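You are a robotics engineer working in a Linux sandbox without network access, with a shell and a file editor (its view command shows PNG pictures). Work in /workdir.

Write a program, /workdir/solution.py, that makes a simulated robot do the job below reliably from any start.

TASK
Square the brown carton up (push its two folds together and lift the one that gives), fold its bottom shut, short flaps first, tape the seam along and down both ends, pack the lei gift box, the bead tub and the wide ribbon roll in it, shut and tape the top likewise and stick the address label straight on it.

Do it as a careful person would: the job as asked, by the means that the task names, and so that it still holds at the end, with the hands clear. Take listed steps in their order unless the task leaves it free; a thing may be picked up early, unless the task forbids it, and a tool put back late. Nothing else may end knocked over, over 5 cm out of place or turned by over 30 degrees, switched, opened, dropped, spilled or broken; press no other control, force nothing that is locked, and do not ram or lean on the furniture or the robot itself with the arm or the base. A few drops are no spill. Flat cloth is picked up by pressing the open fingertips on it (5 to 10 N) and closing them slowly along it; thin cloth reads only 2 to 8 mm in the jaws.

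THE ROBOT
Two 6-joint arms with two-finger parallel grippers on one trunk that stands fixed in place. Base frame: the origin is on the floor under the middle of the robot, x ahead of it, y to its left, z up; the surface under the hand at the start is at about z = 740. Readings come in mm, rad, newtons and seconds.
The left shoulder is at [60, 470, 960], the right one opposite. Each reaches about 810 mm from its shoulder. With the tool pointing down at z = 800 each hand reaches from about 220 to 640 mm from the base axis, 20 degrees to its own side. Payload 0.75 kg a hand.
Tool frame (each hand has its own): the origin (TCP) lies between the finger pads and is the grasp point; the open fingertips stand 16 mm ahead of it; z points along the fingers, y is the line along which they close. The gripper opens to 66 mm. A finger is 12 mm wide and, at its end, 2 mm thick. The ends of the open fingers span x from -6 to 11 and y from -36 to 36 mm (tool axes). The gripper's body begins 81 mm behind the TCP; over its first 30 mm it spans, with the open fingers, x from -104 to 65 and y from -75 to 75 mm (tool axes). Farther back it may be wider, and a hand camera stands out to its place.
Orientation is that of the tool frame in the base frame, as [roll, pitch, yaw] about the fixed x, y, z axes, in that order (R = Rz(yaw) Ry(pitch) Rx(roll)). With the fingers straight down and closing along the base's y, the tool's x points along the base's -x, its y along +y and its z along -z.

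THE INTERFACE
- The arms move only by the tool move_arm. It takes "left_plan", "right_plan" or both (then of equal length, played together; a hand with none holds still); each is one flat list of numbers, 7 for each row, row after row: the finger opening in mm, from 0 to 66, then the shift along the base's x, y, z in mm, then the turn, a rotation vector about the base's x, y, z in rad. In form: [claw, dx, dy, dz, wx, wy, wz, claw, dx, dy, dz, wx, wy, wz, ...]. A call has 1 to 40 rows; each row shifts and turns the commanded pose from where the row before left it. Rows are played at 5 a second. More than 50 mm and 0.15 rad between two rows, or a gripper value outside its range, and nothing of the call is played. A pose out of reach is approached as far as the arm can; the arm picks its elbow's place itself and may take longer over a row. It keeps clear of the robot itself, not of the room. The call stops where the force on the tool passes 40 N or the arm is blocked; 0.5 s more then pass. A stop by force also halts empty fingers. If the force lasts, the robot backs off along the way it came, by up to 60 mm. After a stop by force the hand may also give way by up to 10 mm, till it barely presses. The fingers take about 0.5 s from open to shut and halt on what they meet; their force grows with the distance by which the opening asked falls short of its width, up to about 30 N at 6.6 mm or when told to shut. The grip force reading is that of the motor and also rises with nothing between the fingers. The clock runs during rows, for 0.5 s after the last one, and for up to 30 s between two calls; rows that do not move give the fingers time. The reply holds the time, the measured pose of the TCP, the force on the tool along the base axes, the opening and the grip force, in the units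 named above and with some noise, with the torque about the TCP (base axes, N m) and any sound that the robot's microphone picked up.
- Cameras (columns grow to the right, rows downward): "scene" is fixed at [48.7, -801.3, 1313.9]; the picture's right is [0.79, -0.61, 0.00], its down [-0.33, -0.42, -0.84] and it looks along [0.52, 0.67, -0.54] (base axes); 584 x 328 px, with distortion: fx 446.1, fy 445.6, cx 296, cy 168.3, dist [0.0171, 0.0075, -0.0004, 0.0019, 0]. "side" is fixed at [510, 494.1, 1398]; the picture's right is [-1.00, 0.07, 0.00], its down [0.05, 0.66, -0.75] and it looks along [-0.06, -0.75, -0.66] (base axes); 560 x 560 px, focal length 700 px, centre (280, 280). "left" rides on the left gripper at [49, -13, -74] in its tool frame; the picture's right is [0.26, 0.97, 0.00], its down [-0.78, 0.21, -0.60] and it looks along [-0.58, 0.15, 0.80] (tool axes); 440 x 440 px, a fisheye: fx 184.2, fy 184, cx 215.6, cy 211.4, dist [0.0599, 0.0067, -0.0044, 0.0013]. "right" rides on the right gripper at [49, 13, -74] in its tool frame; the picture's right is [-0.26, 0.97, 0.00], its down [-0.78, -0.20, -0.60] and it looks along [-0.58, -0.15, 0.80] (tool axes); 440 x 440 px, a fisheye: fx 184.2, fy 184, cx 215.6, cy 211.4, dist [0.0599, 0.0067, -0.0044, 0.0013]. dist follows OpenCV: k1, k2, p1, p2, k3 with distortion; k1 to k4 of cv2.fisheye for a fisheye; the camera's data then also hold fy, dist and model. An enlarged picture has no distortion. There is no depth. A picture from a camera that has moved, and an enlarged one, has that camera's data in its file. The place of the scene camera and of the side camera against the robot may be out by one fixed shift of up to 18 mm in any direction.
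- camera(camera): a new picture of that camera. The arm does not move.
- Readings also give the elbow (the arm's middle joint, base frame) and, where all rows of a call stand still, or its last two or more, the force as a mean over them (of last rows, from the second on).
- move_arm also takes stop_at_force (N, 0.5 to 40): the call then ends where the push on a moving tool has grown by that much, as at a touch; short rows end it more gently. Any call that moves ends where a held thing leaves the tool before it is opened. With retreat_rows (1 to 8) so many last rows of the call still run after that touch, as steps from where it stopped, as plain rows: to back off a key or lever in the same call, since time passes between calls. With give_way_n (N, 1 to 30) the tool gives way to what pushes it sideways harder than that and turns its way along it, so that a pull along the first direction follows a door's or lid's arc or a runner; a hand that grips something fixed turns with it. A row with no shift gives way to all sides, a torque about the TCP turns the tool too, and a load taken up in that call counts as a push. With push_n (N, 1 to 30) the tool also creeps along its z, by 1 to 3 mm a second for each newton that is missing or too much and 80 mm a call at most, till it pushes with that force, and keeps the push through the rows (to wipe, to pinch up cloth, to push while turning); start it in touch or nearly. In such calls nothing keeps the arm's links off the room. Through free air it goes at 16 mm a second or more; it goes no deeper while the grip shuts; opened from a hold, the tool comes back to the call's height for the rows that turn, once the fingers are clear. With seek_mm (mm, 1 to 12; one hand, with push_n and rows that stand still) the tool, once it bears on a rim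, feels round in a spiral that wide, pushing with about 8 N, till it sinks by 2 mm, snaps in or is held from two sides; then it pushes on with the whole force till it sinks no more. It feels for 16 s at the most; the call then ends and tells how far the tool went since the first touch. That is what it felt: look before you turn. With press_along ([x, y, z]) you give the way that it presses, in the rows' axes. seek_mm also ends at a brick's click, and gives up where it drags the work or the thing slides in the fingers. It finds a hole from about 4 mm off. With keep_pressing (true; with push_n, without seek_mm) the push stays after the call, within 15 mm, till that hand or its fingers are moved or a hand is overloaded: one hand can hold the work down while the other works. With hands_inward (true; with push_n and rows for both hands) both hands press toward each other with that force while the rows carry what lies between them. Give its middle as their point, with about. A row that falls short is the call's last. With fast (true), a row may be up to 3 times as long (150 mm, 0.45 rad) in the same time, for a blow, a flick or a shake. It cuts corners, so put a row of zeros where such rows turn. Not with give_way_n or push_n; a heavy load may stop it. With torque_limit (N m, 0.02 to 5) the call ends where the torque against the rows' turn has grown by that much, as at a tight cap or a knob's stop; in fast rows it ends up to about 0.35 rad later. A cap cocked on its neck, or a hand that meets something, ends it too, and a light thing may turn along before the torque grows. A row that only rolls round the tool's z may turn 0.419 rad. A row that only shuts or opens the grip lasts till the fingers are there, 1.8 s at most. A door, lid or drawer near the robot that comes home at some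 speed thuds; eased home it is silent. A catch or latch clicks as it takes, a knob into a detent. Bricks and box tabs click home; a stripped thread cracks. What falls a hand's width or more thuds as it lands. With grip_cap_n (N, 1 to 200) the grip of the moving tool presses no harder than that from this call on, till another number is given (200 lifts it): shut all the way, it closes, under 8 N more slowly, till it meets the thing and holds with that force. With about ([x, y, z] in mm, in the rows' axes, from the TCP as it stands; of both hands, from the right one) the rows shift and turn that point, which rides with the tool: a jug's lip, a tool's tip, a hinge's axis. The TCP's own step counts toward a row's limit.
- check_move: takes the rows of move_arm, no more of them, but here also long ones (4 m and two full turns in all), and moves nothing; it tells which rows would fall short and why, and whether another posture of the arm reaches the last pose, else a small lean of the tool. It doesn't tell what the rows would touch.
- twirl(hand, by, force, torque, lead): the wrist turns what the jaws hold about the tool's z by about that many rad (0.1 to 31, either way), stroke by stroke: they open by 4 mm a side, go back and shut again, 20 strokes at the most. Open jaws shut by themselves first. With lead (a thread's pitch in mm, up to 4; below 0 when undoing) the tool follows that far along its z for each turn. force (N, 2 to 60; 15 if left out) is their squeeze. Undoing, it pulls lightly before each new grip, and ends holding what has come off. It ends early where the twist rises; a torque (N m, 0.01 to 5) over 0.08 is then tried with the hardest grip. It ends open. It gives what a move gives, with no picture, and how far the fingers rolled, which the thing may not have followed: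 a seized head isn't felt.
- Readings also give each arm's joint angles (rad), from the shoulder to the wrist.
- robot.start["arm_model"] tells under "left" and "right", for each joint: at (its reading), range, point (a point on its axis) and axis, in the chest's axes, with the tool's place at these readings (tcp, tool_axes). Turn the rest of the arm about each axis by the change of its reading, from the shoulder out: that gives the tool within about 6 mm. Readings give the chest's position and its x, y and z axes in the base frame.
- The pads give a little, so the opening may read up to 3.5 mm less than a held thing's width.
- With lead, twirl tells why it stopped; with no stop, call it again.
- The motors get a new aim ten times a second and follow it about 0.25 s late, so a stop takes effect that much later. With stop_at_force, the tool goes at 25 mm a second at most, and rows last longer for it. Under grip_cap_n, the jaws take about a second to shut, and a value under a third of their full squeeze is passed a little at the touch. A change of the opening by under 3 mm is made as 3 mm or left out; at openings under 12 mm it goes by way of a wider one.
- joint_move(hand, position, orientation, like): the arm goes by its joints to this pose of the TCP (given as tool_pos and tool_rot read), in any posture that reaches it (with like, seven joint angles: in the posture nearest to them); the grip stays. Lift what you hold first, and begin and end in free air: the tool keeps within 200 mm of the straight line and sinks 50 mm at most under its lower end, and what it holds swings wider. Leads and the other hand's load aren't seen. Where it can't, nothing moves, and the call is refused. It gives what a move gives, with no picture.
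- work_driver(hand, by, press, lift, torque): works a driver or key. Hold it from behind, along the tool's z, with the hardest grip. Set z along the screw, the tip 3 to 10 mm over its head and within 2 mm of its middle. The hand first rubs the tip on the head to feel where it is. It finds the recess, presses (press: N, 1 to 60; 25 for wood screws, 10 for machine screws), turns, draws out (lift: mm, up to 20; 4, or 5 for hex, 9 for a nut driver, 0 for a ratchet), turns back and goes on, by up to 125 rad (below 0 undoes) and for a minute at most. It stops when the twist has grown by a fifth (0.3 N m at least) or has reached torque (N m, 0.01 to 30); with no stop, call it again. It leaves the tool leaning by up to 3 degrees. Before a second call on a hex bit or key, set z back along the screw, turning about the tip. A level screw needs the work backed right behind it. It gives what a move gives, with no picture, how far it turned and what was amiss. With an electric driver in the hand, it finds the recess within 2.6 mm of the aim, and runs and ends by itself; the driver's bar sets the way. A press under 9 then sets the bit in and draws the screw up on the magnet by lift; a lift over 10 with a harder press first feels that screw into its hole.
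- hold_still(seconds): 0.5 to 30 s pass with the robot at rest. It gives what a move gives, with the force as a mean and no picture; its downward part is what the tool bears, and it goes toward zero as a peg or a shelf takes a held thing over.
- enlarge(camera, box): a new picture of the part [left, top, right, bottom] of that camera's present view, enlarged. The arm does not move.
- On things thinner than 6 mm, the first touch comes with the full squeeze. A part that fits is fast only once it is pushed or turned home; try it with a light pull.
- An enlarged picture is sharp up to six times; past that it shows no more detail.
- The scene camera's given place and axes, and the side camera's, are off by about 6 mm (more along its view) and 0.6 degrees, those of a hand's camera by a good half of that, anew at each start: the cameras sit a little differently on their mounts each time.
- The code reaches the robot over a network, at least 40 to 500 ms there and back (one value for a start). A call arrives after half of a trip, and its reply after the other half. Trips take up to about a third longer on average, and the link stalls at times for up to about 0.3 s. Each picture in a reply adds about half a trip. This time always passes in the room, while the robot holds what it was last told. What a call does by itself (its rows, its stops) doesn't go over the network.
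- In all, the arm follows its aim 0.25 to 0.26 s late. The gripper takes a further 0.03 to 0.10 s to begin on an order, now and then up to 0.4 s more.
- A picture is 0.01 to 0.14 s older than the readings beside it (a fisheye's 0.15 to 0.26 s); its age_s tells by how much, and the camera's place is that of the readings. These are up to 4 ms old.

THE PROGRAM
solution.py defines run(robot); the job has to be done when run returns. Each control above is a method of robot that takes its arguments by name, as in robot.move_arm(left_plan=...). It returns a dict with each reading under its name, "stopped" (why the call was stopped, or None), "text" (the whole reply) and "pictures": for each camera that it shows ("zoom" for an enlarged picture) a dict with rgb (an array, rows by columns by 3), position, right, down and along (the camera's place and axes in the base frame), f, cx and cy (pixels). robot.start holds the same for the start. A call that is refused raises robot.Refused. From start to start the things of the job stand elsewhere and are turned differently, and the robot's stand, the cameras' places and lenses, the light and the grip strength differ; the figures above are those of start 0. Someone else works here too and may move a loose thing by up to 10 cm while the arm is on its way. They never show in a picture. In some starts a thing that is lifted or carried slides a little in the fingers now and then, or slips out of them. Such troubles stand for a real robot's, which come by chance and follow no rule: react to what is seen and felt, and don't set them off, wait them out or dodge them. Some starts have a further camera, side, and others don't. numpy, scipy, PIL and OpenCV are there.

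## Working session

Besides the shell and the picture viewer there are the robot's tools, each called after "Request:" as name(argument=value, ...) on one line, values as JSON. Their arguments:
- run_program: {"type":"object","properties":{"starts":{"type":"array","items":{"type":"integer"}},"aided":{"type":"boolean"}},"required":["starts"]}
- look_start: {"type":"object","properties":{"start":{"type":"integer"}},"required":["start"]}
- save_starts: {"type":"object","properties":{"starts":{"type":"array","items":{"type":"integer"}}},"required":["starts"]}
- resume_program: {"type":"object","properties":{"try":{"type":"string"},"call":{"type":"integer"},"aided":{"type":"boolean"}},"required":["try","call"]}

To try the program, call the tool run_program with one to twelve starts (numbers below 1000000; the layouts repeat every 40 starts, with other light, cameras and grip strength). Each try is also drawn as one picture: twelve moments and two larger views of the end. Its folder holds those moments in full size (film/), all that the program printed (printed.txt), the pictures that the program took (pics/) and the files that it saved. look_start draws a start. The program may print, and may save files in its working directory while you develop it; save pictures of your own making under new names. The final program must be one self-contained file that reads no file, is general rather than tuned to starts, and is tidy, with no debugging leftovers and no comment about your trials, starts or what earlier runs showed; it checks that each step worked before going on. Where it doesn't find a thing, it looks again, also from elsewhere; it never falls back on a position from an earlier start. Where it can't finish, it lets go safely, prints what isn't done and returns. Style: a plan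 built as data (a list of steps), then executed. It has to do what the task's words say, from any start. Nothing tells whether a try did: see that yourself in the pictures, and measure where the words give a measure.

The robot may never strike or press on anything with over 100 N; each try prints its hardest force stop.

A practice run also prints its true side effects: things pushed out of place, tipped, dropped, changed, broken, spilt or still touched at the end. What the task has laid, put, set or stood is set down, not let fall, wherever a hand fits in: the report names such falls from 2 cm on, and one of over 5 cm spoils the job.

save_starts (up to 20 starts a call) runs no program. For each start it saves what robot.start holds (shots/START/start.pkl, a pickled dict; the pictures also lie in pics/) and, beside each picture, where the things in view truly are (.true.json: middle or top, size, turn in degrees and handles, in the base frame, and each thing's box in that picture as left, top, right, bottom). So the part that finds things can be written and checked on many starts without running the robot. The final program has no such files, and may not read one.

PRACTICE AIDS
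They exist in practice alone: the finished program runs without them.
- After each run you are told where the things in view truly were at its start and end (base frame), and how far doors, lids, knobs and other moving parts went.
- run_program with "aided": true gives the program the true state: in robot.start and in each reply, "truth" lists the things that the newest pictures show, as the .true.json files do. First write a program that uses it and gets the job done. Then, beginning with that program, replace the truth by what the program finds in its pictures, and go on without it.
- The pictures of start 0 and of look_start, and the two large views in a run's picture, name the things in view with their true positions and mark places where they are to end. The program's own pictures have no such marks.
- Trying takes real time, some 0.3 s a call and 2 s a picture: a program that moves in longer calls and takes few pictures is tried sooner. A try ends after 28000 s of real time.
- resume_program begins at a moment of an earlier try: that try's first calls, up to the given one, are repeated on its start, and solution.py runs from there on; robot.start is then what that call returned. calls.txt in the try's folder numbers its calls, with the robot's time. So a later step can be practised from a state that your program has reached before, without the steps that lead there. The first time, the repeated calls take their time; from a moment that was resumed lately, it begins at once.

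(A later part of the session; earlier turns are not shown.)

```bash
cd /workdir && cat src/b_arm.py
```

```text
from a_geom import *
import re
from dataclasses import dataclass, field, replace

# ---------------------------------------------------------------- the arms

HANDS = ("left", "right")
OTHER = dict(zip(HANDS, HANDS[::-1]))
SHOULDER = {"left": vec(60, 470, 960), "right": vec(60, -470, 960)}
UPPER_ARM, FOREARM, HAND, CRANK = 305.85, 300.0, 199.7, 0.196
JOINT_RANGE = np.array([[-3.054, 3.054], [-1.815, 1.2217], [0.035, 3.107],
                        [-3.054, 3.054], [-1.8326, 2.199], [-3.054, 3.054]])
JOINT_SIGNS = {"left": vec(-1, 1, 1, -1, 1, -1), "right": np.ones(6)}
STIFFNESS = vec(65, 265, 227, 78, 90, 10.4) * 1e3   # N mm per rad
SAG = vec(0, 1.87, 2, 12, 10, 0) * 1e-6            # rad per N mm of the arm's own weight
FRICTION = vec(1, 3, 5.6, 4.6, 5, 4) * 1e-3         # rad that a moving joint trails by
LOAD_FRICTION = vec(0, 1.45, 0, 0, 0, 0) * 1e-6     # more of it, per N mm of weight


HOOK = [lambda *a: None]   # note(
def note(*a): return HOOK[0](*a)


class Trouble(Exception):
    """A step did not come out as it should."""


def chain(hand, q):
    """The tool's pose, and each joint's place and axis."""
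    d = np.moveaxis(np.degrees(q), -1, 0)
    waist = rot_z(d[0])
    elbow = SHOULDER[hand] + (waist @ rot_y(d[1] + np.degrees(CRANK)))[..., 2] * UPPER_ARM
    forearm = waist @ rot_y(d[1] + d[2]) @ rot_z(d[3])
    wrist = elbow + forearm[..., 2] * FOREARM
    R = forearm @ rot_y(d[4]) @ rot_z(d[5])
    places = np.broadcast_arrays(SHOULDER[hand], SHOULDER[hand], elbow, wrist, wrist, wrist)
    axes = np.broadcast_arrays(UP, waist[..., 1], waist[..., 1], forearm[..., 2], forearm[..., 1], R[..., 2])
    return Frame(wrist + R[..., 2] * HAND, R), np.array(places), np.array(axes)


def posture(hand, pose, flip=1):
    """The joint angles that give a tool pose, with the wrist bent one way or the other, and the reach left."""
    w = pose(0, 0, -HAND) - SHOULDER[hand]
    spare = UPPER_ARM + FOREARM - length(w)
    d = np.clip(length(w), 10, UPPER_ARM + FOREARM - 0.01)
    rise = np.arccos((UPPER_ARM ** 2 + d * d - FOREARM ** 2) / (2 * UPPER_ARM * d))
    bend = np.arccos((d * d - UPPER_ARM ** 2 - FOREARM ** 2) / (2 * UPPER_ARM * FOREARM))
    q = [np.radians(bearing(w)), np.arctan2(length(w[..., :2]), w[..., 2]) - rise - CRANK, bend + CRANK]
    M = rot_y(-np.degrees(q[1] + q[2])) @ rot_z(-np.degrees(q[0])) @ pose.R
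    q += [np.arctan2(flip * M[..., 1, 2], flip * M[..., 0, 2]), flip * np.arccos(np.clip(M[..., 2, 2], -1, 1)),
          np.arctan2(flip * M[..., 2, 1], -flip * M[..., 2, 0])]
    return np.stack(q, -1), spare


def torques(places, axes, point, force, joints=6):
    """Joint torques (N mm) of a force at a point that the first so many joints carry."""
    torque = np.einsum("i...j,i...j->...i", axes, np.cross(point - places, force))
    torque[..., joints:] = 0
    return torque


def own_weight(tool, places, axes):
    shoulder, _, elbow, wrist = places[:4]
    return (torques(places, axes, 0.3 * shoulder + 0.7 * elbow, -7.85 * UP, 2)
            + torques(places, axes, 0.4 * elbow + 0.6 * wrist, -7.26 * UP, 3)
            + torques(places, axes, tool(-10, 0, -120), -9.32 * UP))


def shortfall(remark):
    found = re.search(r"short by ([\d.]+) mm and ([\d.]+) rad", remark)
    return float(found[1]) + HAND * float(found[2]) if found else 0


@dataclass
class Aim:
    """Where a tool is to be, how far open, and with what force it is to push there."""
    pose: Frame = None
    grip: float = None
    push: np.ndarray = field(default_factory=lambda: np.zeros(3))
    carton: object = None   # the carton as it will be by then, where the move changes it
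    flip: int = 1           # the way that the wrist is bent
    q: np.ndarray = None    # the joint angles, where the arm is to go there by its joints


class Arm:
    """Turns aims into rows, making up for the soft joints' sag and friction."""

    camera_error = Frame()                  # how its camera sits, against how it is said to
    contact = vec(0, 0, 12)                 # where in the tool frame its pushes act
    load, load_at = 0.0, vec(0, 0, 0)       # the weight that it carries, and where
    cargo, holds = np.zeros((0, 4)), 0.0    # that thing as balls in the tool frame, and its width
    guessed = False                         # whether the commanded pose is known only roughly

    def __init__(self, hand, reading):
        self.hand = hand
        self.offset = np.zeros(6)   # true joint angles less their readings
        self.read(reading)
        self.restart(self.width, sagging=0.6)

    def empty(self):
        self.contact, self.load, self.cargo, self.holds = Arm.contact, Arm.load, Arm.cargo, Arm.holds

    def has_lost_it(self):
        return self.width < self.holds - 8

    def read(self, reading):
        get = lambda name: reading[f"{self.hand}_{name}"]
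        self.reading = Frame(get("tool_pos"), Rotation.from_euler("xyz", get("tool_rot")).as_matrix())
        self.force = np.array(reading.get(f"{self.hand}_mean force") or get("force"), float)
        self.width = get("width")
        self.joints = np.delete(get("joint angles"), 2) * JOINT_SIGNS[self.hand]

    @property
    def pose(self):
        """Where the tool truly is."""
        true, read = (chain(self.hand, q)[0] for q in (self.joints + self.offset, self.joints))
        return true @ read.inverse() @ self.reading

    def restart(self, grip, sagging=0.0):
        """Take the measured pose as the commanded one, as the robot does after a stop."""
        self.q = self.loaded = self.joints + self.offset
        self.aim = Aim(self.pose, min(grip, 66), flip=np.sign(self.q[4]))
        self.slack, self.trim = np.zeros((2, 6))
        self.guess_command(sagging)

    def guess_command(self, sagging):
        """Take it that the tool hangs below its command by this part of the usual sag."""
        sag = sagging * SAG * own_weight(*chain(self.hand, self.joints + self.offset))
        self.command, self.guessed = chain(self.hand, self.joints - sag)[0] if sagging else self.reading, True

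    def rebase(self):
        """Go on from where the tool is, with the command as it is."""
        known = self.command, self.guessed
        self.restart(self.aim.grip)
        self.command, self.guessed = known

    def pushing(self, q, push):
        """The joint angles that are commanded to push with a force in a posture."""
        tool, places, axes = chain(self.hand, q)
        return q + torques(places, axes, tool(self.contact), push) / STIFFNESS

    def order(self, aim):
        """The opening and the pose to command for an aim."""
        self.q, spare = posture(self.hand, aim.pose, aim.flip) if aim.q is None else (aim.q, 0)
        self.aim = replace(aim, flip=np.sign(self.q[4]), q=None)
        if spare < 0:
            raise Trouble(f"a place is out of the {self.hand} arm's reach")
        tool, places, axes = chain(self.hand, self.q)
        weight = own_weight(tool, places, axes)
        load = torques(places, axes, tool(self.load_at), self.load * UP)
        loaded = self.pushing(self.q, aim.push) + self.trim + load / STIFFNESS
        self.slack = np.clip(self.slack + (loaded - self.loaded) / 0.004, -1, 1)
        self.loaded = loaded
        friction = FRICTION + LOAD_FRICTION * np.abs(weight)
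        self.motors = loaded - self.offset - SAG * weight + 0.9 * friction * self.slack
        return 0 if self.holds else aim.grip, chain(self.hand, self.motors)[0]

    def rows(self, orders):
        rows, self.sent = [], [self.command]
        for grip, pose in orders:
            shift, turn = pose.p - self.command.p, rotvec(pose.R @ self.command.R.T)
            shift *= min(1, 49.5 / (length(shift) + 1e-9))
            turn *= min(1, 0.149 / (length(turn) + 1e-9))
            self.command = Frame(self.command.p + shift, rot(turn) @ self.command.R)
            self.sent.append(self.command)
            rows += [float(v) for v in (grip, *shift, *turn)]
        return rows

    def cut_short(self, row, missing):
        """Account for a call that ended so far (mm, with turns taken at the hand's length) before the end of a row."""
        before, after = self.sent[row - 1:row + 1]
        whole = length(after.p - before.p) + HAND * length(rotvec(after.R @ before.R.T))
        self.command, self.guessed = after.toward(before, min(missing / (whole + 1e-6), 1)), True


class Arms:
    """Both arms, moved together through lists of aims."""

    def __init__(self, robot):
        self.robot = robot
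        self.arm = {hand: Arm(hand, robot.start) for hand in HANDS}

    def __getitem__(self, hand):
        return self.arm[hand]

    def read(self, reply):
        for arm in self.arm.values():
            arm.read(reply)
        return reply

    def move(self, speed=150, turn=35, wait=0, **paths):
        """Play left= and right= aims leg by leg, at so many mm and degrees a second."""
        paths = {h: list(p) if isinstance(p, list) else [p] for h, p in paths.items() if p}
        rows = {hand: [] for hand in paths}
        for leg in range(max(map(len, paths.values()))):
            legs, count = {}, 1
            for hand, path in paths.items():
                old = self[hand].aim
                new = path[leg] if leg < len(path) else old
                new = Aim(new) if isinstance(new, Frame) else new
                new = replace(new, pose=new.pose or old.pose, grip=old.grip if new.grip is None else new.grip)
                angle = np.degrees(length(rotvec(new.pose.R @ old.pose.R.T)))
                seconds = max(length(new.pose.p - old.pose.p) / speed, angle / turn, length(new.push - old.push) / 20)
                legs[hand], count = (old, self[hand].q, new), max(count, int(np.ceil(5 * seconds - 0.05)))
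            for hand, (old, q, new) in legs.items():
                for part in np.arange(1, count + 1) / count:
                    rows[hand].append(self[hand].order(Aim(
                        old.pose.toward(new.pose, part), new.grip, old.push + part * (new.push - old.push),
                        flip=old.flip, q=None if new.q is None else q + part * (new.q - q))))
        for hand in rows:
            rows[hand] += rows[hand][-1:] * wait
        self.play(rows)

    def play(self, orders, **options):
        """Send orders as rows. They go on where a row has fallen only a little short."""
        while any(orders.values()):
            plans = {f"{hand}_plan": self[hand].rows(some[:40]) for hand, some in orders.items()}
            reply = self.read(self.robot.move_arm(**options, **plans))
            done, short = 40, {key.split()[0]: reply[key] for key in reply if "out of reach" in key}
            if reply["stopped"]:
                done = self.after_stop(reply["stopped"], orders)
            elif short:
                done = int(re.search(r"\d+", str(short))[0])
                missing = {hand: shortfall(short.get(hand, "")) for hand in orders}
                note("short", str(short)[:150])
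                for hand in orders:
                    self[hand].cut_short(done, missing[hand])
                if not 0 < max(missing.values()) < 35:
                    raise Trouble(f"a move ended early: {short}")
            orders = {hand: some[done:] for hand, some in orders.items()}

    def after_stop(self, why, orders):
        """The row to go on from, where a hand has only brushed past something or still has what it held."""
        for hand, arm in self.arm.items():
            arm.guess_command(0.9)
            if hand not in orders:
                self.robot.move_arm(**{f"{hand}_plan": arm.rows([arm.order(arm.aim)] * 2)})
        left = re.search(r"row (\d+) \((\w+) hand\): the held thing left", why)
        if left and not self[left[2]].has_lost_it():
            return min(int(left[1]), max(map(len, orders.values())) - 1)
        for hand, some in orders.items():
            self[hand].restart(some[0][0])
        raise Trouble("a move ended early: " + why)

    def swing(self, hand, aims):
        """Go a short way by the joints, as rows hardly can where the wrist is straight."""
        arm, before = self[hand], dict(vars(self[hand]))
        arm.command, arm.guessed = arm.order(aims[-1])[1], False
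        try:
            reply = self.robot.joint_move(hand=hand, position=arm.command.p.tolist(),
                                          orientation=Rotation.from_matrix(arm.command.R).as_euler("xyz").tolist(),
                                          like=np.insert(arm.motors * JOINT_SIGNS[hand], 2, 0).tolist())
        except self.robot.Refused:
            note("refused", hand)
            vars(arm).update(before)
            return self.move(**{hand: aims}, speed=120, turn=20)
        if self.read(reply)["stopped"]:
            arm.restart(arm.aim.grip)
            raise Trouble("a move ended early: " + reply["stopped"])

    def check_place(self, hand):
        """A tool in free air is sent to its aim once more if it stands well off it, or its command is in doubt."""
        arm = self[hand]
        if np.abs(arm.joints + arm.offset - arm.q).max() > 0.3:
            arm.rebase()
            raise Trouble(f"the {hand} arm has not come to its place")
        if arm.guessed or length(arm.pose.p - arm.aim.pose.p) > 28:
            note("astray", hand, arm.pose.p - arm.aim.pose.p, arm.guessed)
            self.swing(hand, [arm.aim])

    def withdraw(self, hand):
        """Ease a hand's push, open it unless it carries something, and draw it back and up within the arm's reach."""
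        arm = self[hand]
        arm.rebase()
        here = Aim(arm.pose, 0 if arm.width < 1.2 else min(arm.width + 25, 66))
        away = here.pose.shifted(30 * UP - here.pose.way(0, 0, 55))
        inward = unit(SHOULDER[hand] - away(0, 0, -HAND)) * max(40 - posture(hand, away)[1], 0)
        q = posture(hand, away.shifted(inward), arm.aim.flip)[0].clip(*(JOINT_RANGE + (0.1, -0.1)).T + arm.offset)
        self.move(**{hand: [here, here, Aim(chain(hand, q)[0], q=q)]}, speed=60)
        self.swing(hand, [arm.aim])

    def rest(self, seconds):
        self.read(self.robot.hold_still(seconds=seconds))

    def squeeze(self, hand, force=200):
        """Shut the fingers with no more than this force."""
        arm = self[hand]
        self.play({hand: [arm.order(replace(arm.aim, grip=0))] * 6}, grip_cap_n=force)
        return arm.width

    def settle(self, *hands, within=1.5, tries=2):
        """Trim the commands until the free-standing tools read as aimed."""
        for _ in range(tries):
            off = [h for h in hands if np.linalg.norm(self[h].pose.p - self[h].aim.pose.p) > within]
            if not off:
                return
            for hand in off:
                arm = self[hand]
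                arm.trim += 0.8 * np.clip(arm.q - posture(hand, arm.pose, arm.aim.flip)[0], -0.03, 0.03)
            self.move(**{hand: self[hand].aim for hand in off})
```

```bash
cd /workdir && sed -n 1,520p src/f_job.py
```

```text
from e_eyes import *
from functools import partial

# ---------------------------------------------------------------- the job

TIP = vec(2, 0, 16)                       # the middle of the fingers' ends, in the tool frame
NAIL = vec(7, 0, 16)                      # their corner on the camera's side
GRIPPING = 40                             # fingertips that lean farther than this slide on card
GAPING, PIN_MOMENT = 20, 1150             # how far it stays open once prised; what holds it down then (N mm)
KEPT, OVERBENT = 0.6, 154                 # a flap keeps this part of the angle that it was bent to
WORK_SPOTS = grid(range(340, 441, 10), range(-320, -139, 10), range(-74, -37, 3))   # x, y, yaw for taping
WORK_SPOT, WORK_LEEWAY = (355, -190, -47), (80, 80, 16)
TURNING_SPOTS = grid(range(340, 501, 20), range(-350, -99, 25), range(-110, -49, 10))
SHORT_FLAP, LONG_FLAP = {"left": 3, "right": 1}, {"left": 2, "right": 0}
# Where the goods go in the carton: all in its middle, where the short flaps pass them when they are creased.
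PACKED = {"gift box": Frame((0, 0, -26), rot_z(90)), "ribbon roll": Frame((0, 31, 9.5), rot_z(90)),
          "bead tub": Frame((0, -29, 12.5), rot_z(90))}


# The roller's strokes: along the carton, up it, the handle's slant, and the push in these two directions.
# It goes round the corners unpressed, since the soft arm would slip off them.
WALL_RUN, TOP_RUN, FREE = END + ROLLER_RADIUS, TOP + ROLLER_RADIUS, (0, 0)
TAPE_START = [
    [(WALL_RUN + 14, TOP - 40, -58, FREE)],
    [(WALL_RUN, TOP - 40, -58, FREE), (WALL_RUN, TOP - 40, -58, (-6, 0))],
    [(WALL_RUN, TOP - 23, -58, (-6, 1))],
    [(WALL_RUN, TOP - 8, -58, (-6, 0))],
    [(WALL_RUN + 2, TOP - 4, -58, FREE), (WALL_RUN + 1, TOP_RUN + 8, -50, (0, 1))],
    [(END - 20, TOP_RUN + 8, -30, (-1, 0))],
    [(END - 20, TOP_RUN, -20, (-1, -8))],
    [(60, TOP_RUN, -5, (-1, -8))],
    [(30, TOP_RUN, 0, (-1, -8))]]
TAPE_TOP = [
    [(-20, TOP_RUN, 5, (-1.5, -8))],
    [(-65, TOP_RUN, 10, (-1.5, -8))],
    [(-END + 10, TOP_RUN, 12, (-1.5, -8))],
    [(-END + 6, TOP_RUN + 6, 20, (-1, 1)), (-WALL_RUN - 8, TOP_RUN + 3, 64, (-2, 1))],
    [(-WALL_RUN - 8, TOP - 12, 80, (-1, 0))]]
TAPE_END = [
    [(-WALL_RUN, TOP - 12, 80, FREE), (-WALL_RUN, TOP - 12, 80, (6, 0))],
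    [(-WALL_RUN, TOP - 48, 78, (6, -3))],
    [(-WALL_RUN - 6, TOP - 48, 76, FREE)]]
TAPE_ON, TAPE_OFF = (WALL_RUN + 25, TOP - 34, -54, FREE), (-WALL_RUN - 75, TOP - 20, 32, FREE)
TRACK = vec(0, 7, 0)   # the gun hangs so far short of where its colour shows it
# Where the left hand may hold meanwhile: its opening, and its places across the carton.
TAPE_RUN = [(66, 0, TAPE_START), (0, (52, 58), TAPE_TOP), (0, (0, 15, 30), TAPE_END)]

# Grips on the gun's handle: along it, the fingers' turn against it, their tilt and their roll.
SLIDING_GRIPS = grid((-20, -50, -80), (-8, 0, 8), (-15, 0, 20, 40), (0, 180))
TAPING_GRIPS = grid(0, range(-16, 17), 0, 180)

LABELLED = Frame((0, 33, TOP))   # where the label goes: lengthwise on the far half of the top
LABEL_FREE = 97                  # how much of it stands out of the fingers


def touching(at, R, way, grip=0):
    """The tool pose whose foremost fingertip edge along a way lies on the surface through a point."""
    reach = np.abs(way @ R) @ vec(5, 2 + grip / 2, 0)
    return placed(TIP, at - np.multiply.outer(reach, way), R)


def moved(aim, shift, grip=None):
    """The same aim at another place, with no push."""
    return Aim(aim.pose.shifted(shift), aim.grip if grip is None else grip, carton=aim.carton, flip=aim.flip)


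def backed(aim, distance):
    return moved(aim, aim.pose.way(0, 0, -distance))


def countering(hold, aim):
    """A hold that takes up its share of the other hand's push."""
    return replace(hold, push=hold.push - aim.push * (0.6, 0.6, 0))


def each(paths, pick):
    return {hand: pick(path) for hand, path in paths.items()}


def corner(carton):
    """A lying carton's near left corner on the table, with x along its near edge and z up."""
    return carton.wall(0) @ Frame((-WALLS[0][0] / 2, -CARD / 2, WALLS[0][1] / 2 + FLAP), rot_x(-90))


def standing(carton, x, y, yaw, turn=0):
    """A carton set down elsewhere, turned about its length."""
    return carton.set_down(Frame((x, y, 0), rot_z(yaw - carton.pose.yaw) @ carton.pose.R @ rot_x(turn)))


def quarter(carton):
    """The carton's next turn: first its near end, the bottom, goes up; once that is shut, it goes back and on down."""
    return 90 if carton.upper == SHUT else -90


def folded(carton, flaps, angle):
    return replace(carton, upper=tuple(angle if i in flaps else old for i, old in enumerate(carton.upper)))


def pinching(carton, i, x, tilt, roll, reach=32):
    """The aim that has the open fingers round a flap."""
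    return Aim(carton.flap(i) @ placed(TIP, points(x, 0, reach), lean(180, tilt, roll)), 40, carton=carton)


def on_flap(carton, i, stages, grip, place, heading, last_heading, tilt, last_tilt, roll):
    """Aims on a flap's outer face, or with forces below zero on its inner one.

    Each stage gives the flap's angle, the distance from its crease, the force and the gap.
    """
    aims, side = [], np.sign(sum(stage[2] for stage in stages))
    for angle, reach, force, gap in stages:
        flap, part = carton.flap(i, angle), np.clip(abs(angle) / 60 - 0.5, 0, 1)
        R = lean(bearing(side * carton.wall(i).R[:, 1]) + heading + part * (last_heading - heading),
                 tilt + part * (last_tilt - tilt), roll)
        at = flap(0, -side * (CARD / 2 + gap), reach) + carton.pose.way(place, 0, 0)
        aims.append(Aim(touching(at, R, side * flap.R[:, 1], grip), grip, force * flap.R[:, 1], folded(carton, [i], angle)))
    return aims


class Job:
    def __init__(self, robot):
        self.arms = Arms(robot)
        self.room = Room(self.arms)
        self.eyes = Eyes(self.arms, self.room)
        self.taken, self.put_back = None, None   # what a hand has picked up, and how to set it down again

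    @property
    def carton(self):
        return self.room.carton

    def clearances(self, carton):
        """How far a carton is from the other things, and how far inside the table's edge."""
        edges = np.concatenate([outlines(block)[2] for block in carton.blocks()])
        others = self.room.blocks(without=("table", "carton"))
        return vec(min(block.distance(edges).min() for block in others), self.eyes.on_table(edges).min())

    def keep_free(self, carton, gap=12, overhang=None):
        overhang = overhang or (58 if stands(carton.pose) else 35)
        self.room.allow(min(self.clearances(carton) + (-gap, overhang)), "carton")

    def approach(self, **aims):
        """Bring the hands up to the carton, and make sure that it is still there."""
        self.room.travel(**aims)
        self.arms.settle(*aims)
        right = self.arms["right"]
        tape = posed(right.pose @ self.gun_in_hand, SHAPES["gun"].bulk[:1]) if right.load else ()
        seen, quality = self.eyes.see_carton(self.eyes.snap(*aims), self.carton, True, tape)
        ends = [carton.wall(0)((-110, 110), 0, 0) for carton in (seen, self.carton)]
        if quality < 0.6 or length(ends[0] - ends[1]).max() > 22:
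            raise Trouble("the carton is not where it was")

    def check_flaps(self, flaps, low, high=120):
        self.eyes.find_carton()
        if not all(low < self.carton.upper[i] < high for i in flaps):
            raise Trouble("a flap has not stayed folded")

    def pinch(self, hand, force=200):
        if not 1.2 < self.arms.squeeze(hand, force) < 9:
            raise Trouble("the flap is not in the fingers")

    def let_go(self, **aims):
        """Ease the hands' pushes and part the fingers, so that they drag nothing along, and draw them back."""
        paths = {}
        for hand, aim in aims.items():
            arm = self.arms[hand]
            eased = Aim(arm.pose.shifted(-5 * unit(arm.aim.push - 0.1 * UP)), arm.aim.grip)
            paths[hand] = [eased] + [moved(each, 0, max(each.grip, 12)) for each in [eased] * 3 + [aim]]
        self.arms.move(**paths, speed=80)

    def park(self, *hands):
        self.room.travel(**{hand: PARKED[hand] for hand in hands})

    def recover(self):
        """Take the hands off whatever they touch, and set down what they still hold."""
        self.arms.rest(1)
        for hand, arm in reversed(self.arms.arm.items()):
            if arm.has_lost_it():
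                self.eyes.poses[self.taken] = Frame((*arm.pose(arm.cargo[:, :3].mean(0))[:2], TABLE_Z))
                self.put_back = None
                arm.empty()
            with suppress(Trouble):
                self.arms.withdraw(hand)
        if self.put_back:
            self.park(*(hand for hand in HANDS if not self.arms[hand].holds))
            self.put_back()

    def survey(self):
        self.eyes.survey()
        self.gun_home = self.gun_place = self.eyes.poses["gun"]

    # ------------------------------------------------------------ things that have slipped from the fingers

    def tip_over(self, name, hand):
        """Grip a fallen thing, and roll it about its length till it tips on by itself."""
        def path(along, up, tilt, roll):
            grasp = Aim(Frame(part.pose(along, 0, 0) + points(0, 0, up), lean(pose.yaw, tilt, roll)), 66)
            rolled = [Aim(stage @ pose.inverse() @ grasp.pose, 66) for stage in stages]
            return [backed(grasp, 70), grasp, *rolled, backed(rolled[-1], 70)]

        def resting(stage):
            rims = [face for block in posed(stage, shape.bulk or shape.parts) for face in outlines(block)]
            return stage.shifted((TABLE_Z + 3 - np.concatenate(rims)[:, 2].min()) * UP)

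        arms, pose, shape = self.arms, self.eyes.poses[name], SHAPES[name]
        last = Frame(pose.p, rot_z(pose.yaw) @ rot_x(-100 if stands(pose) else 35 * np.sign(pose.R[2, 1])))
        stages = [resting(pose.toward(last, done)) for done in np.linspace(0, 1, 5)]
        part, *self.room.things[name] = posed(pose, [*shape.parts, *shape.bulk])
        places = ((34, 20, 0, -20), (0, 4, 8)) if name == "gun" else (0, (8, 12))
        options = grid(*places, range(-30, 46, 15), (0, 180))
        self.park(OTHER[hand])
        over, grasp, *rolled, away = self.room.choose(hand, path, options, abs(options.T - (34, 0, 0, 0)) @ (1, 3, 1, 0) / 100)
        self.room.travel(**{hand: over})
        arms.settle(hand)
        arms.move(**{hand: grasp}, speed=25)
        if arms.squeeze(hand, 200 if name == "gun" else 10) < 12:
            raise Trouble(f"the {name} is not in the fingers")
        arms.move(**{hand: [moved(aim, 0, 0) for aim in rolled]}, speed=50, turn=22)
        note("see")
        arms.move(**{hand: rolled[-1:] * 4 + [away]}, speed=50)

    def set_upright(self, name):
        """A thing's pose; it is first found if it was lost, and rolled back if it has fallen over."""
        upright = lambda pose: pose.R[2, 2] > 0.5 or stands(pose) and name != "gun"
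        for _ in range(4):
            pose = self.eyes.poses[name]
            if name in self.room.things and upright(pose) or upright(pose := self.eyes.seek(name)):
                return pose
            self.tip_over(name, HANDS[int(name == "gun" or pose.p[1] < 0)])
        raise Trouble(f"the {name} does not stand up")

    # ------------------------------------------------------------ moving the carton over the table

    def stages_to(self, goal):
        """The carton on its way to a goal; it first draws aside where it would brush something."""
        needed = min(self.clearances(self.carton)[0], 5)
        for aside in ((0, 0, 0), (0, -15, 0), (0, -30, 0), (-30, 0, 0)):
            first = self.carton.pose.shifted(aside)
            stages = [replace(self.carton, pose=first.toward(goal.pose, part)) for part in np.linspace(0, 1, 7)]
            if all(self.clearances(stage)[0] >= needed for stage in stages[1:-1]):
                return [self.carton] * any(aside) + stages[::3]
        raise Trouble("the carton has no room")

    def drag_plan(self, goal):
        def path(along, across, heading, tilt):
            pose = touching(points(along, across, height), lean(heading, tilt), -UP)
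            aims = [Aim(corner(carton) @ pose, 50, -9 * UP, carton) if flat
                    else Aim(Frame(carton.pose.p, rot_z(carton.pose.yaw)) @ pose, 30, -7 * UP, carton) for carton in stages]
            return [moved(aims[0], 50 * UP)] + aims + [moved(aims[-1], 50 * UP)]

        stages, flat, both = self.stages_to(goal), goal.angle < 9, abs(goal.pose.yaw - self.carton.pose.yaw) > 0.01
        if flat:
            height, left, right = 8, ((28, 60), (35, 80, 130)), (205 if both else 180, 126)
        else:
            behind = 30 * unit(self.carton.pose.p - goal.pose.p + 1e-6) @ rot_z(goal.pose.yaw)[:, 1]
            height, left, right = TOP if goal.pose.R[2, 2] > 0.5 else SIDE, ((-85, -65), behind), (80 * both, behind)
        paths, options = {}, grid(*left, range(-15, 76, 15), (0, 12, 24, 36))
        if both:
            paths["left"] = self.room.choose("left", path, options, options.T @ (1, -1, 0, 3) / 300, [], flips=[1])
        options = grid(*right, range(90, 181, 15), (0, 10, 20))
        paths["right"] = self.room.choose("right", path, options, options.T @ (0, 0, -1, 3) / 300,
                                          paths.get("left", []), flips=[1])
        return paths

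    def drag(self, goal):
        """Press the flat or shut carton and draw it over the table; it takes both hands to turn it."""
        def drawing(path):
            pull = 0.39 * length(path[1].push) * unit(path[-2].pose.p - path[1].pose.p + 1e-6)
            return [replace(aim, push=aim.push + pull) for aim in path[1:-1]]

        paths = self.drag_plan(goal)
        self.approach(**each(paths, lambda path: path[0]))
        self.arms.move(**each(paths, lambda path: [moved(path[1], 4 * UP), path[1]]), speed=40)
        self.arms.move(**each(paths, drawing), speed=50, turn=15, wait=2)
        self.let_go(**each(paths, lambda path: path[-1]))
        self.room.carton = goal

    def slide_plan(self, goal):
        def path(reach, *hold):
            first, *_, last = aims = [pinching(carton, i, *hold, reach) for carton in stages]
            return [backed(first, 65)] + aims + [backed(last, 65)]

        stages = self.stages_to(goal)
        if goal.pose.R[2, 2] < 0.5:
            i, options = 1, grid((44, 50, 56), (-40, -20, 0), range(40, 61, 5), (0, 180))
        elif goal.upper[0] > 25:
            i, options = 2, grid((48, 56), (-85, -92), range(-75, -44, 10), (0, 180))
        else:
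            i, options = 0, grid(32, 0, range(0, 26, 5), (0, 180))
        return self.room.choose("right", path, options, options[0] / 20, [])

    def slide(self, goal):
        """Pinch a flap of the squared carton and draw it over the table."""
        over, *way, away = self.slide_plan(goal)
        self.park("left")
        self.approach(right=over)
        self.arms.move(right=way[0], speed=70)
        self.pinch("right", 15)
        self.arms.move(right=[moved(aim, 3 * UP, 0) for aim in way], speed=60, turn=25)
        self.arms.settle("right", within=3)
        self.arms.move(right=[moved(way[-1], 0, 0)] + way[-1:] * 3 + [away])
        self.room.carton = goal

    def bring(self, spots, then, best=None, leeway=(300, 300, 80)):
        """Draw the carton to a spot where then(carton) finds room: near the best one, or else near where it is."""
        def plan(x, y, yaw, moving):
            carton = standing(self.carton, x, y, yaw)
            if moving:
                self.keep_free(carton, *(0, 90) if flat else ())
            self.room.least = Room.SAFE if moving else Room.BARE
            then(carton)
            self.room.least = Room.BARE
            if moving:
                (self.drag_plan if pressing else self.slide_plan)(carton)

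        flat = self.carton.angle < 9
        pressing = flat or self.carton.upper == SHUT
        for attempt in range(5):
            here = vec(*self.carton.pose.p[:2], self.carton.pose.yaw)
            choices = np.c_[[*here, 0], np.r_[spots, np.ones_like(spots[:1])]]
            cost = choices[3] * (length((choices[:3].T - (best or here)) / leeway) + (0.6 if flat else 2) + attempt)
            *spot, moving = self.room.best_spot(plan, choices, cost, 150 if flat else 45)
            if not moving:
                return
            (self.drag if pressing else self.slide)(standing(self.carton, *spot))
            self.eyes.find_carton()
        raise Trouble("the carton does not slide")

    def ready(self, *plans):
        """Look at the standing carton, see to it that it is where some plans work, and give the first of them."""
        self.eyes.find_carton()
        self.bring(WORK_SPOTS, lambda carton: [plan(carton) for plan in plans[::-1]], WORK_SPOT, WORK_LEEWAY)
        return plans[0](self.carton)

    # ------------------------------------------------------------ squaring the carton

    def pin_plan(self, carton):
        """How the left hand pins the lowest flap, which stands out a little from the one on it,
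        and how the right holds the flat carton till then."""
        def pin(along, slant, across, up, forward=0, down=0):
            pose = placed(NAIL, points(along, across, up), aimed(points(slant, 0.48, -1), (0, 1, 0)))
            return Aim(frame @ pose, 0, frame.way(0, forward, -down), carton)

        def on_top(heading, tilt):
            return [Aim(frame @ touching(vec(200, 160, 11), lean(heading, tilt), -UP), 60, -10 * UP, carton)]

        room, frame, options = self.room, corner(carton), grid((95, 80, 65), (0.25, 0.4, 0.55, 0.68))
        room.allow(self.eyes.on_table(frame(80, -13, 0)) - 14, "left hand")
        left = room.choose("left", lambda *o: [pin(*o, 5, 4), pin(*o, -13, 4)], options, options[1] - options[0] / 50,
                           [], flips=[1])
        along, slant = room.chosen
        hold, = room.choose("right", on_top, grid((150, 180), (0, 15)), 0, left, flips=[1])
        return partial(pin, along, slant), PIN_MOMENT / along, hold

    def inside_plan(self, carton):
        """How the left hand reaches into the carton, once it gapes, to hold its lower wall down."""
        def path(along, *way):
            aims = [Aim(corner(carton) @ touching(points(along, across, up), lean(*way), -UP), 0, carton=carton)
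                    for across, up in ((-28, 200), (-26, 90), (-18, 10), (12, 7), (12, 3), (15, 3))]
            return aims + [replace(aims[4], carton=carton.opened(angle)) for angle in range(30, 131, 20)]

        options = grid((110, 95, 80, 65), range(50, 91, 10), (44, 48, 52), range(-30, 51, 10))
        *way_in, on = self.room.choose("left", path, options, abs(options[3]) / 60 - options[0] / 30, [], flips=[1])[:5]
        return way_in + [replace(on, push=-PIN_MOMENT / self.room.chosen[0] * UP)]

    def lift_plan(self, carton):
        """How the right hand's lower finger gets under the wall that rises."""
        def lift(heading, tilt, roll, angle, reach, up=0, push=(-2, 0, 0)):
            at = vec(217, 22, 4 + up) + rot_y(-angle) @ (reach, 0, -3)
            return Aim(frame @ placed(points(0, -np.sign(roll) * 25, TIP[2]), at, lean(heading, tilt, roll)), 50, frame.way(push))

        frame, options = corner(carton), grid(range(160, 221, 10), (53, 56), (90, -90))
        self.room.choose("right", lambda *o: [lift(*o, *stage) for stage in ((0, 180), (45, 140), (90, 133), (130, 133))],
                         options, abs(options.T - (180, 56, 90)) @ (0.015, 0.1, 0.002), [], ("carton",), [1])
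        return partial(lift, *self.room.chosen)

    def squaring_plan(self, carton):
        self.keep_free(carton.opened(130), 0, 99)
        inside = self.eyes.on_table(corner(carton)((356, 389), 22, 0))
        self.room.allow(max(inside.min(), -inside.max()) - 12, "right hand")
        for plan in (self.pin_plan, self.lift_plan):
            plan(carton)
        self.inside_plan(carton.opened(GAPING))

    def prise(self):
        """Pin the carton's lower layer, and lift its right fold till the creases give."""
        arms, carton = self.arms, self.carton
        (pin, force, hold), lift = self.pin_plan(carton), self.lift_plan(carton)
        nail = lambda: corner(carton).inverse()(arms["left"].pose(NAIL))
        self.approach(left=pin(-13, 55), right=moved(hold, 55 * UP))
        arms.move(left=pin(-13, 12), right=moved(hold, 9 * UP), speed=80)
        arms.move(left=pin(-13, 0, down=3), right=hold, speed=20)
        table, rise = nail()[2], 5
        level = arms["right"].pose.p[2] - hold.pose.p[2] - 2
        for _ in range(5):
            arms.move(left=pin(-13, table + rise), speed=20)
            arms.settle("left", within=1)
            arms.move(left=pin(5, table + rise, 1.5), speed=15)
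            arms.move(left=pin(nail()[1], table, 1.5, 4), speed=15)
            _, across, up = nail()
            note("pin", table, level, rise, across, up - table)
            if 1.2 < up - table < 5 and across < 9:
                break
            rise += 2 if up - table <= 1.2 else -2
            arms.move(left=pin(across - 5, up + 4), speed=20)
        else:
            raise Trouble("the fingertips find no hold on the carton's lower layer")
        arms.move(left=Aim(push=corner(carton).way(0, 1, -force)), right=moved(hold, 60 * UP))
        level -= 4 * (self.eyes.on_table(corner(carton)(356, 22, 0)) < 0)
        self.room.travel(right=lift(0, 172, 50, 0 * UP))
        arms.move(right=lift(0, 172, level + 9, 0 * UP), speed=60)
        arms.move(right=[lift(0, 170, level, (-1.5, 0, -1.5)), lift(0, 142, level, (-1.5, 0, -0.5))], speed=15)
        arms.move(right=[lift(angle, 138, level) for angle in range(5, 66, 5)], speed=30, wait=30)
        note("see")
        arms.move(right=[lift(angle, 140, level, 0 * UP) for angle in range(60, 9, -10)], speed=60)
        self.let_go(left=pin(-30, 50), right=lift(10, 185, 25, 0 * UP))
        self.room.carton = carton.opened(GAPING)

    def overbend(self):
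        """Hold the lower wall down from inside, and push the folds so far past square that they spring back to it."""
        arms, carton = self.arms, self.carton
        left, lift, first = self.inside_plan(carton), self.lift_plan(carton), max(carton.angle - 9, 2)
        self.approach(left=left[1], right=lift(first, 185, 15, 0 * UP))
        arms.move(left=left[2:4], right=lift(first, 175, 0, 0 * UP), speed=50)
        arms.move(left=left[-1], speed=20)
        arms.move(right=[lift(angle, 133) for angle in np.linspace(first, 130, 16)], speed=55)
        note("see")
        arms.rest(12)
        arms.move(right=[lift(angle, 133, 0, 0 * UP) for angle in range(120, 49, -10)] + [lift(50, 185, 0, 0 * UP)],
                  speed=70)
        self.let_go(left=left[2])
        arms.move(left=[moved(aim, 0, 25) for aim in left[1::-1]], speed=100)
        note("see")
        self.room.carton = carton.opened(85)

    def square(self):
        self.eyes.find_carton()
        if self.carton.angle < 9:
            places = range(380, 521, 5), range(-360, -119, 10)
            self.bring(grid(*places, self.carton.pose.yaw), lambda carton: self.room.allow(
                710 - length(corner(carton)(28, 35, 0) - SHOULDER["left"]), "left arm"))
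            self.bring(grid(*places, range(-118, -81, 4)), self.squaring_plan)
            self.prise()
            self.eyes.find_carton()
        if 9 <= self.carton.angle < 70:
            self.overbend()
            self.eyes.find_carton()
        if self.carton.angle < 70:
            raise Trouble("the carton has not opened")

    # ------------------------------------------------------------ turning the carton

    def carry_plan(self, start, x, y, yaw, rough=False):
        grip, goal, stages = 56, vec(x, y, start.pose.yaw + wrap(yaw - start.pose.yaw), quarter(start)), [start]
        for stage in np.linspace((*start.pose.p[:2], start.pose.yaw, 0), goal, 3 if rough else 9):
            carton = standing(replace(start, angle=90), *stage)
            stages.append(replace(carton, pose=carton.pose.shifted(22 * UP)))
        stages.append(carton)
        for carton in stages[:1:-1]:
            self.keep_free(carton, *() if carton is stages[-1] else (5, 99))

        def path(hand, across, along, roll, tip):
            def on(carton, off=0, force=0):
                inward = carton.pose.way(1 if hand == "left" else -1, 0, 0)
                at = carton.wall(SHORT_FLAP[hand])(0, -CARD / 2, 0) + carton.pose.way(0, across, along) - off * inward
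                R = aimed(inward, carton.pose.R[:, 2]) @ rot_z(roll) @ rot_y(tip)
                return Aim(touching(at, R, inward), grip, force * inward, carton)
            return [on(start, 28)] + [on(carton, 0, 9) for carton in stages] + [on(stages[-1], 28)]

        options = grid((-40, -20, 0, 20, 40), range(-20, 21, 10), range(0, 360, 30), (-9, 0, 9))
        across, along, roll, tip = options
        spread = np.abs([np.sin(np.radians(roll)), np.cos(np.radians(roll))]) * grip / 2
        fits = (abs(across) + spread[0] < 64) & (abs(along) + spread[1] <= 29)
        if abs(start.angle - 90) > 9:
            fits &= spread[0] < 1
        paths, cost = {}, abs(across) / 400 + abs(along) / 100 + abs(tip) / 120
        for hand in HANDS:
            paths[hand] = self.room.choose(hand, partial(path, hand), options[:, fits], cost[fits], [])
            fits &= (across == self.room.chosen[0]) & (along == self.room.chosen[1])
        return paths

    def carry(self, spots, cost, then):
        """Clamp the carton's ends, give it a quarter turn, and set it down where then(carton) finds room."""
        def plan(*spot):
            then(standing(replace(self.carton, angle=90), *spot, quarter(self.carton)))
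            self.room.least = Room.BARE
            self.carry_plan(self.carton, *spot, rough=True)

        paths = self.carry_plan(self.carton, *self.room.best_spot(plan, spots, cost))
        self.approach(**each(paths, lambda path: path[0]))
        self.arms.move(**each(paths, lambda path: [moved(path[1], 0), path[1]]), speed=30, wait=1)
        self.arms.move(**each(paths, lambda path: path[2:-2]), speed=80, turn=30)
        note("see")
        self.arms.move(**each(paths, lambda path: [path[-2], moved(path[-2], 0), path[-1]]), speed=35)
        carton = paths["left"][-1].carton
        self.room.carton = carton.renamed() if carton.pose.R[2, 2] < -0.5 else carton

    def turning_plan(self, carton):
        self.carry_plan(carton, *carton.pose.p[:2], carton.pose.yaw, rough=True)

    def stand_on_end(self):
        self.eyes.find_carton()
        if self.carton.pose.R[2, 2] < 0.5:
            self.bring(TURNING_SPOTS, self.turning_plan)
            self.carry(WORK_SPOTS, length((WORK_SPOTS.T - WORK_SPOT) / WORK_LEEWAY), self.short_flaps_plan)
            self.eyes.find_carton()

    def turn_over(self):
        for _ in range(2):
            self.eyes.find_carton()
            if self.carton.upper == SHUT:
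                self.bring(TURNING_SPOTS, self.turning_plan)
                cost = length((TURNING_SPOTS.T - (*self.carton.pose.p[:2], self.carton.pose.yaw)) / (250, 250, 80))
                self.carry(TURNING_SPOTS, cost, lambda carton: carton.pose.R[2, 2] < -0.5 or self.turning_plan(carton))
        self.eyes.find_carton()

    # ------------------------------------------------------------ folding the flaps

    def short_flaps_plan(self, carton):
        """How the hands push the short flaps in together, their level pads keeping the limp tube square,
        and how each then straddles an end wall and pinches its flap so far down that it springs back to level."""
        def straddling(i, tilt, roll):
```

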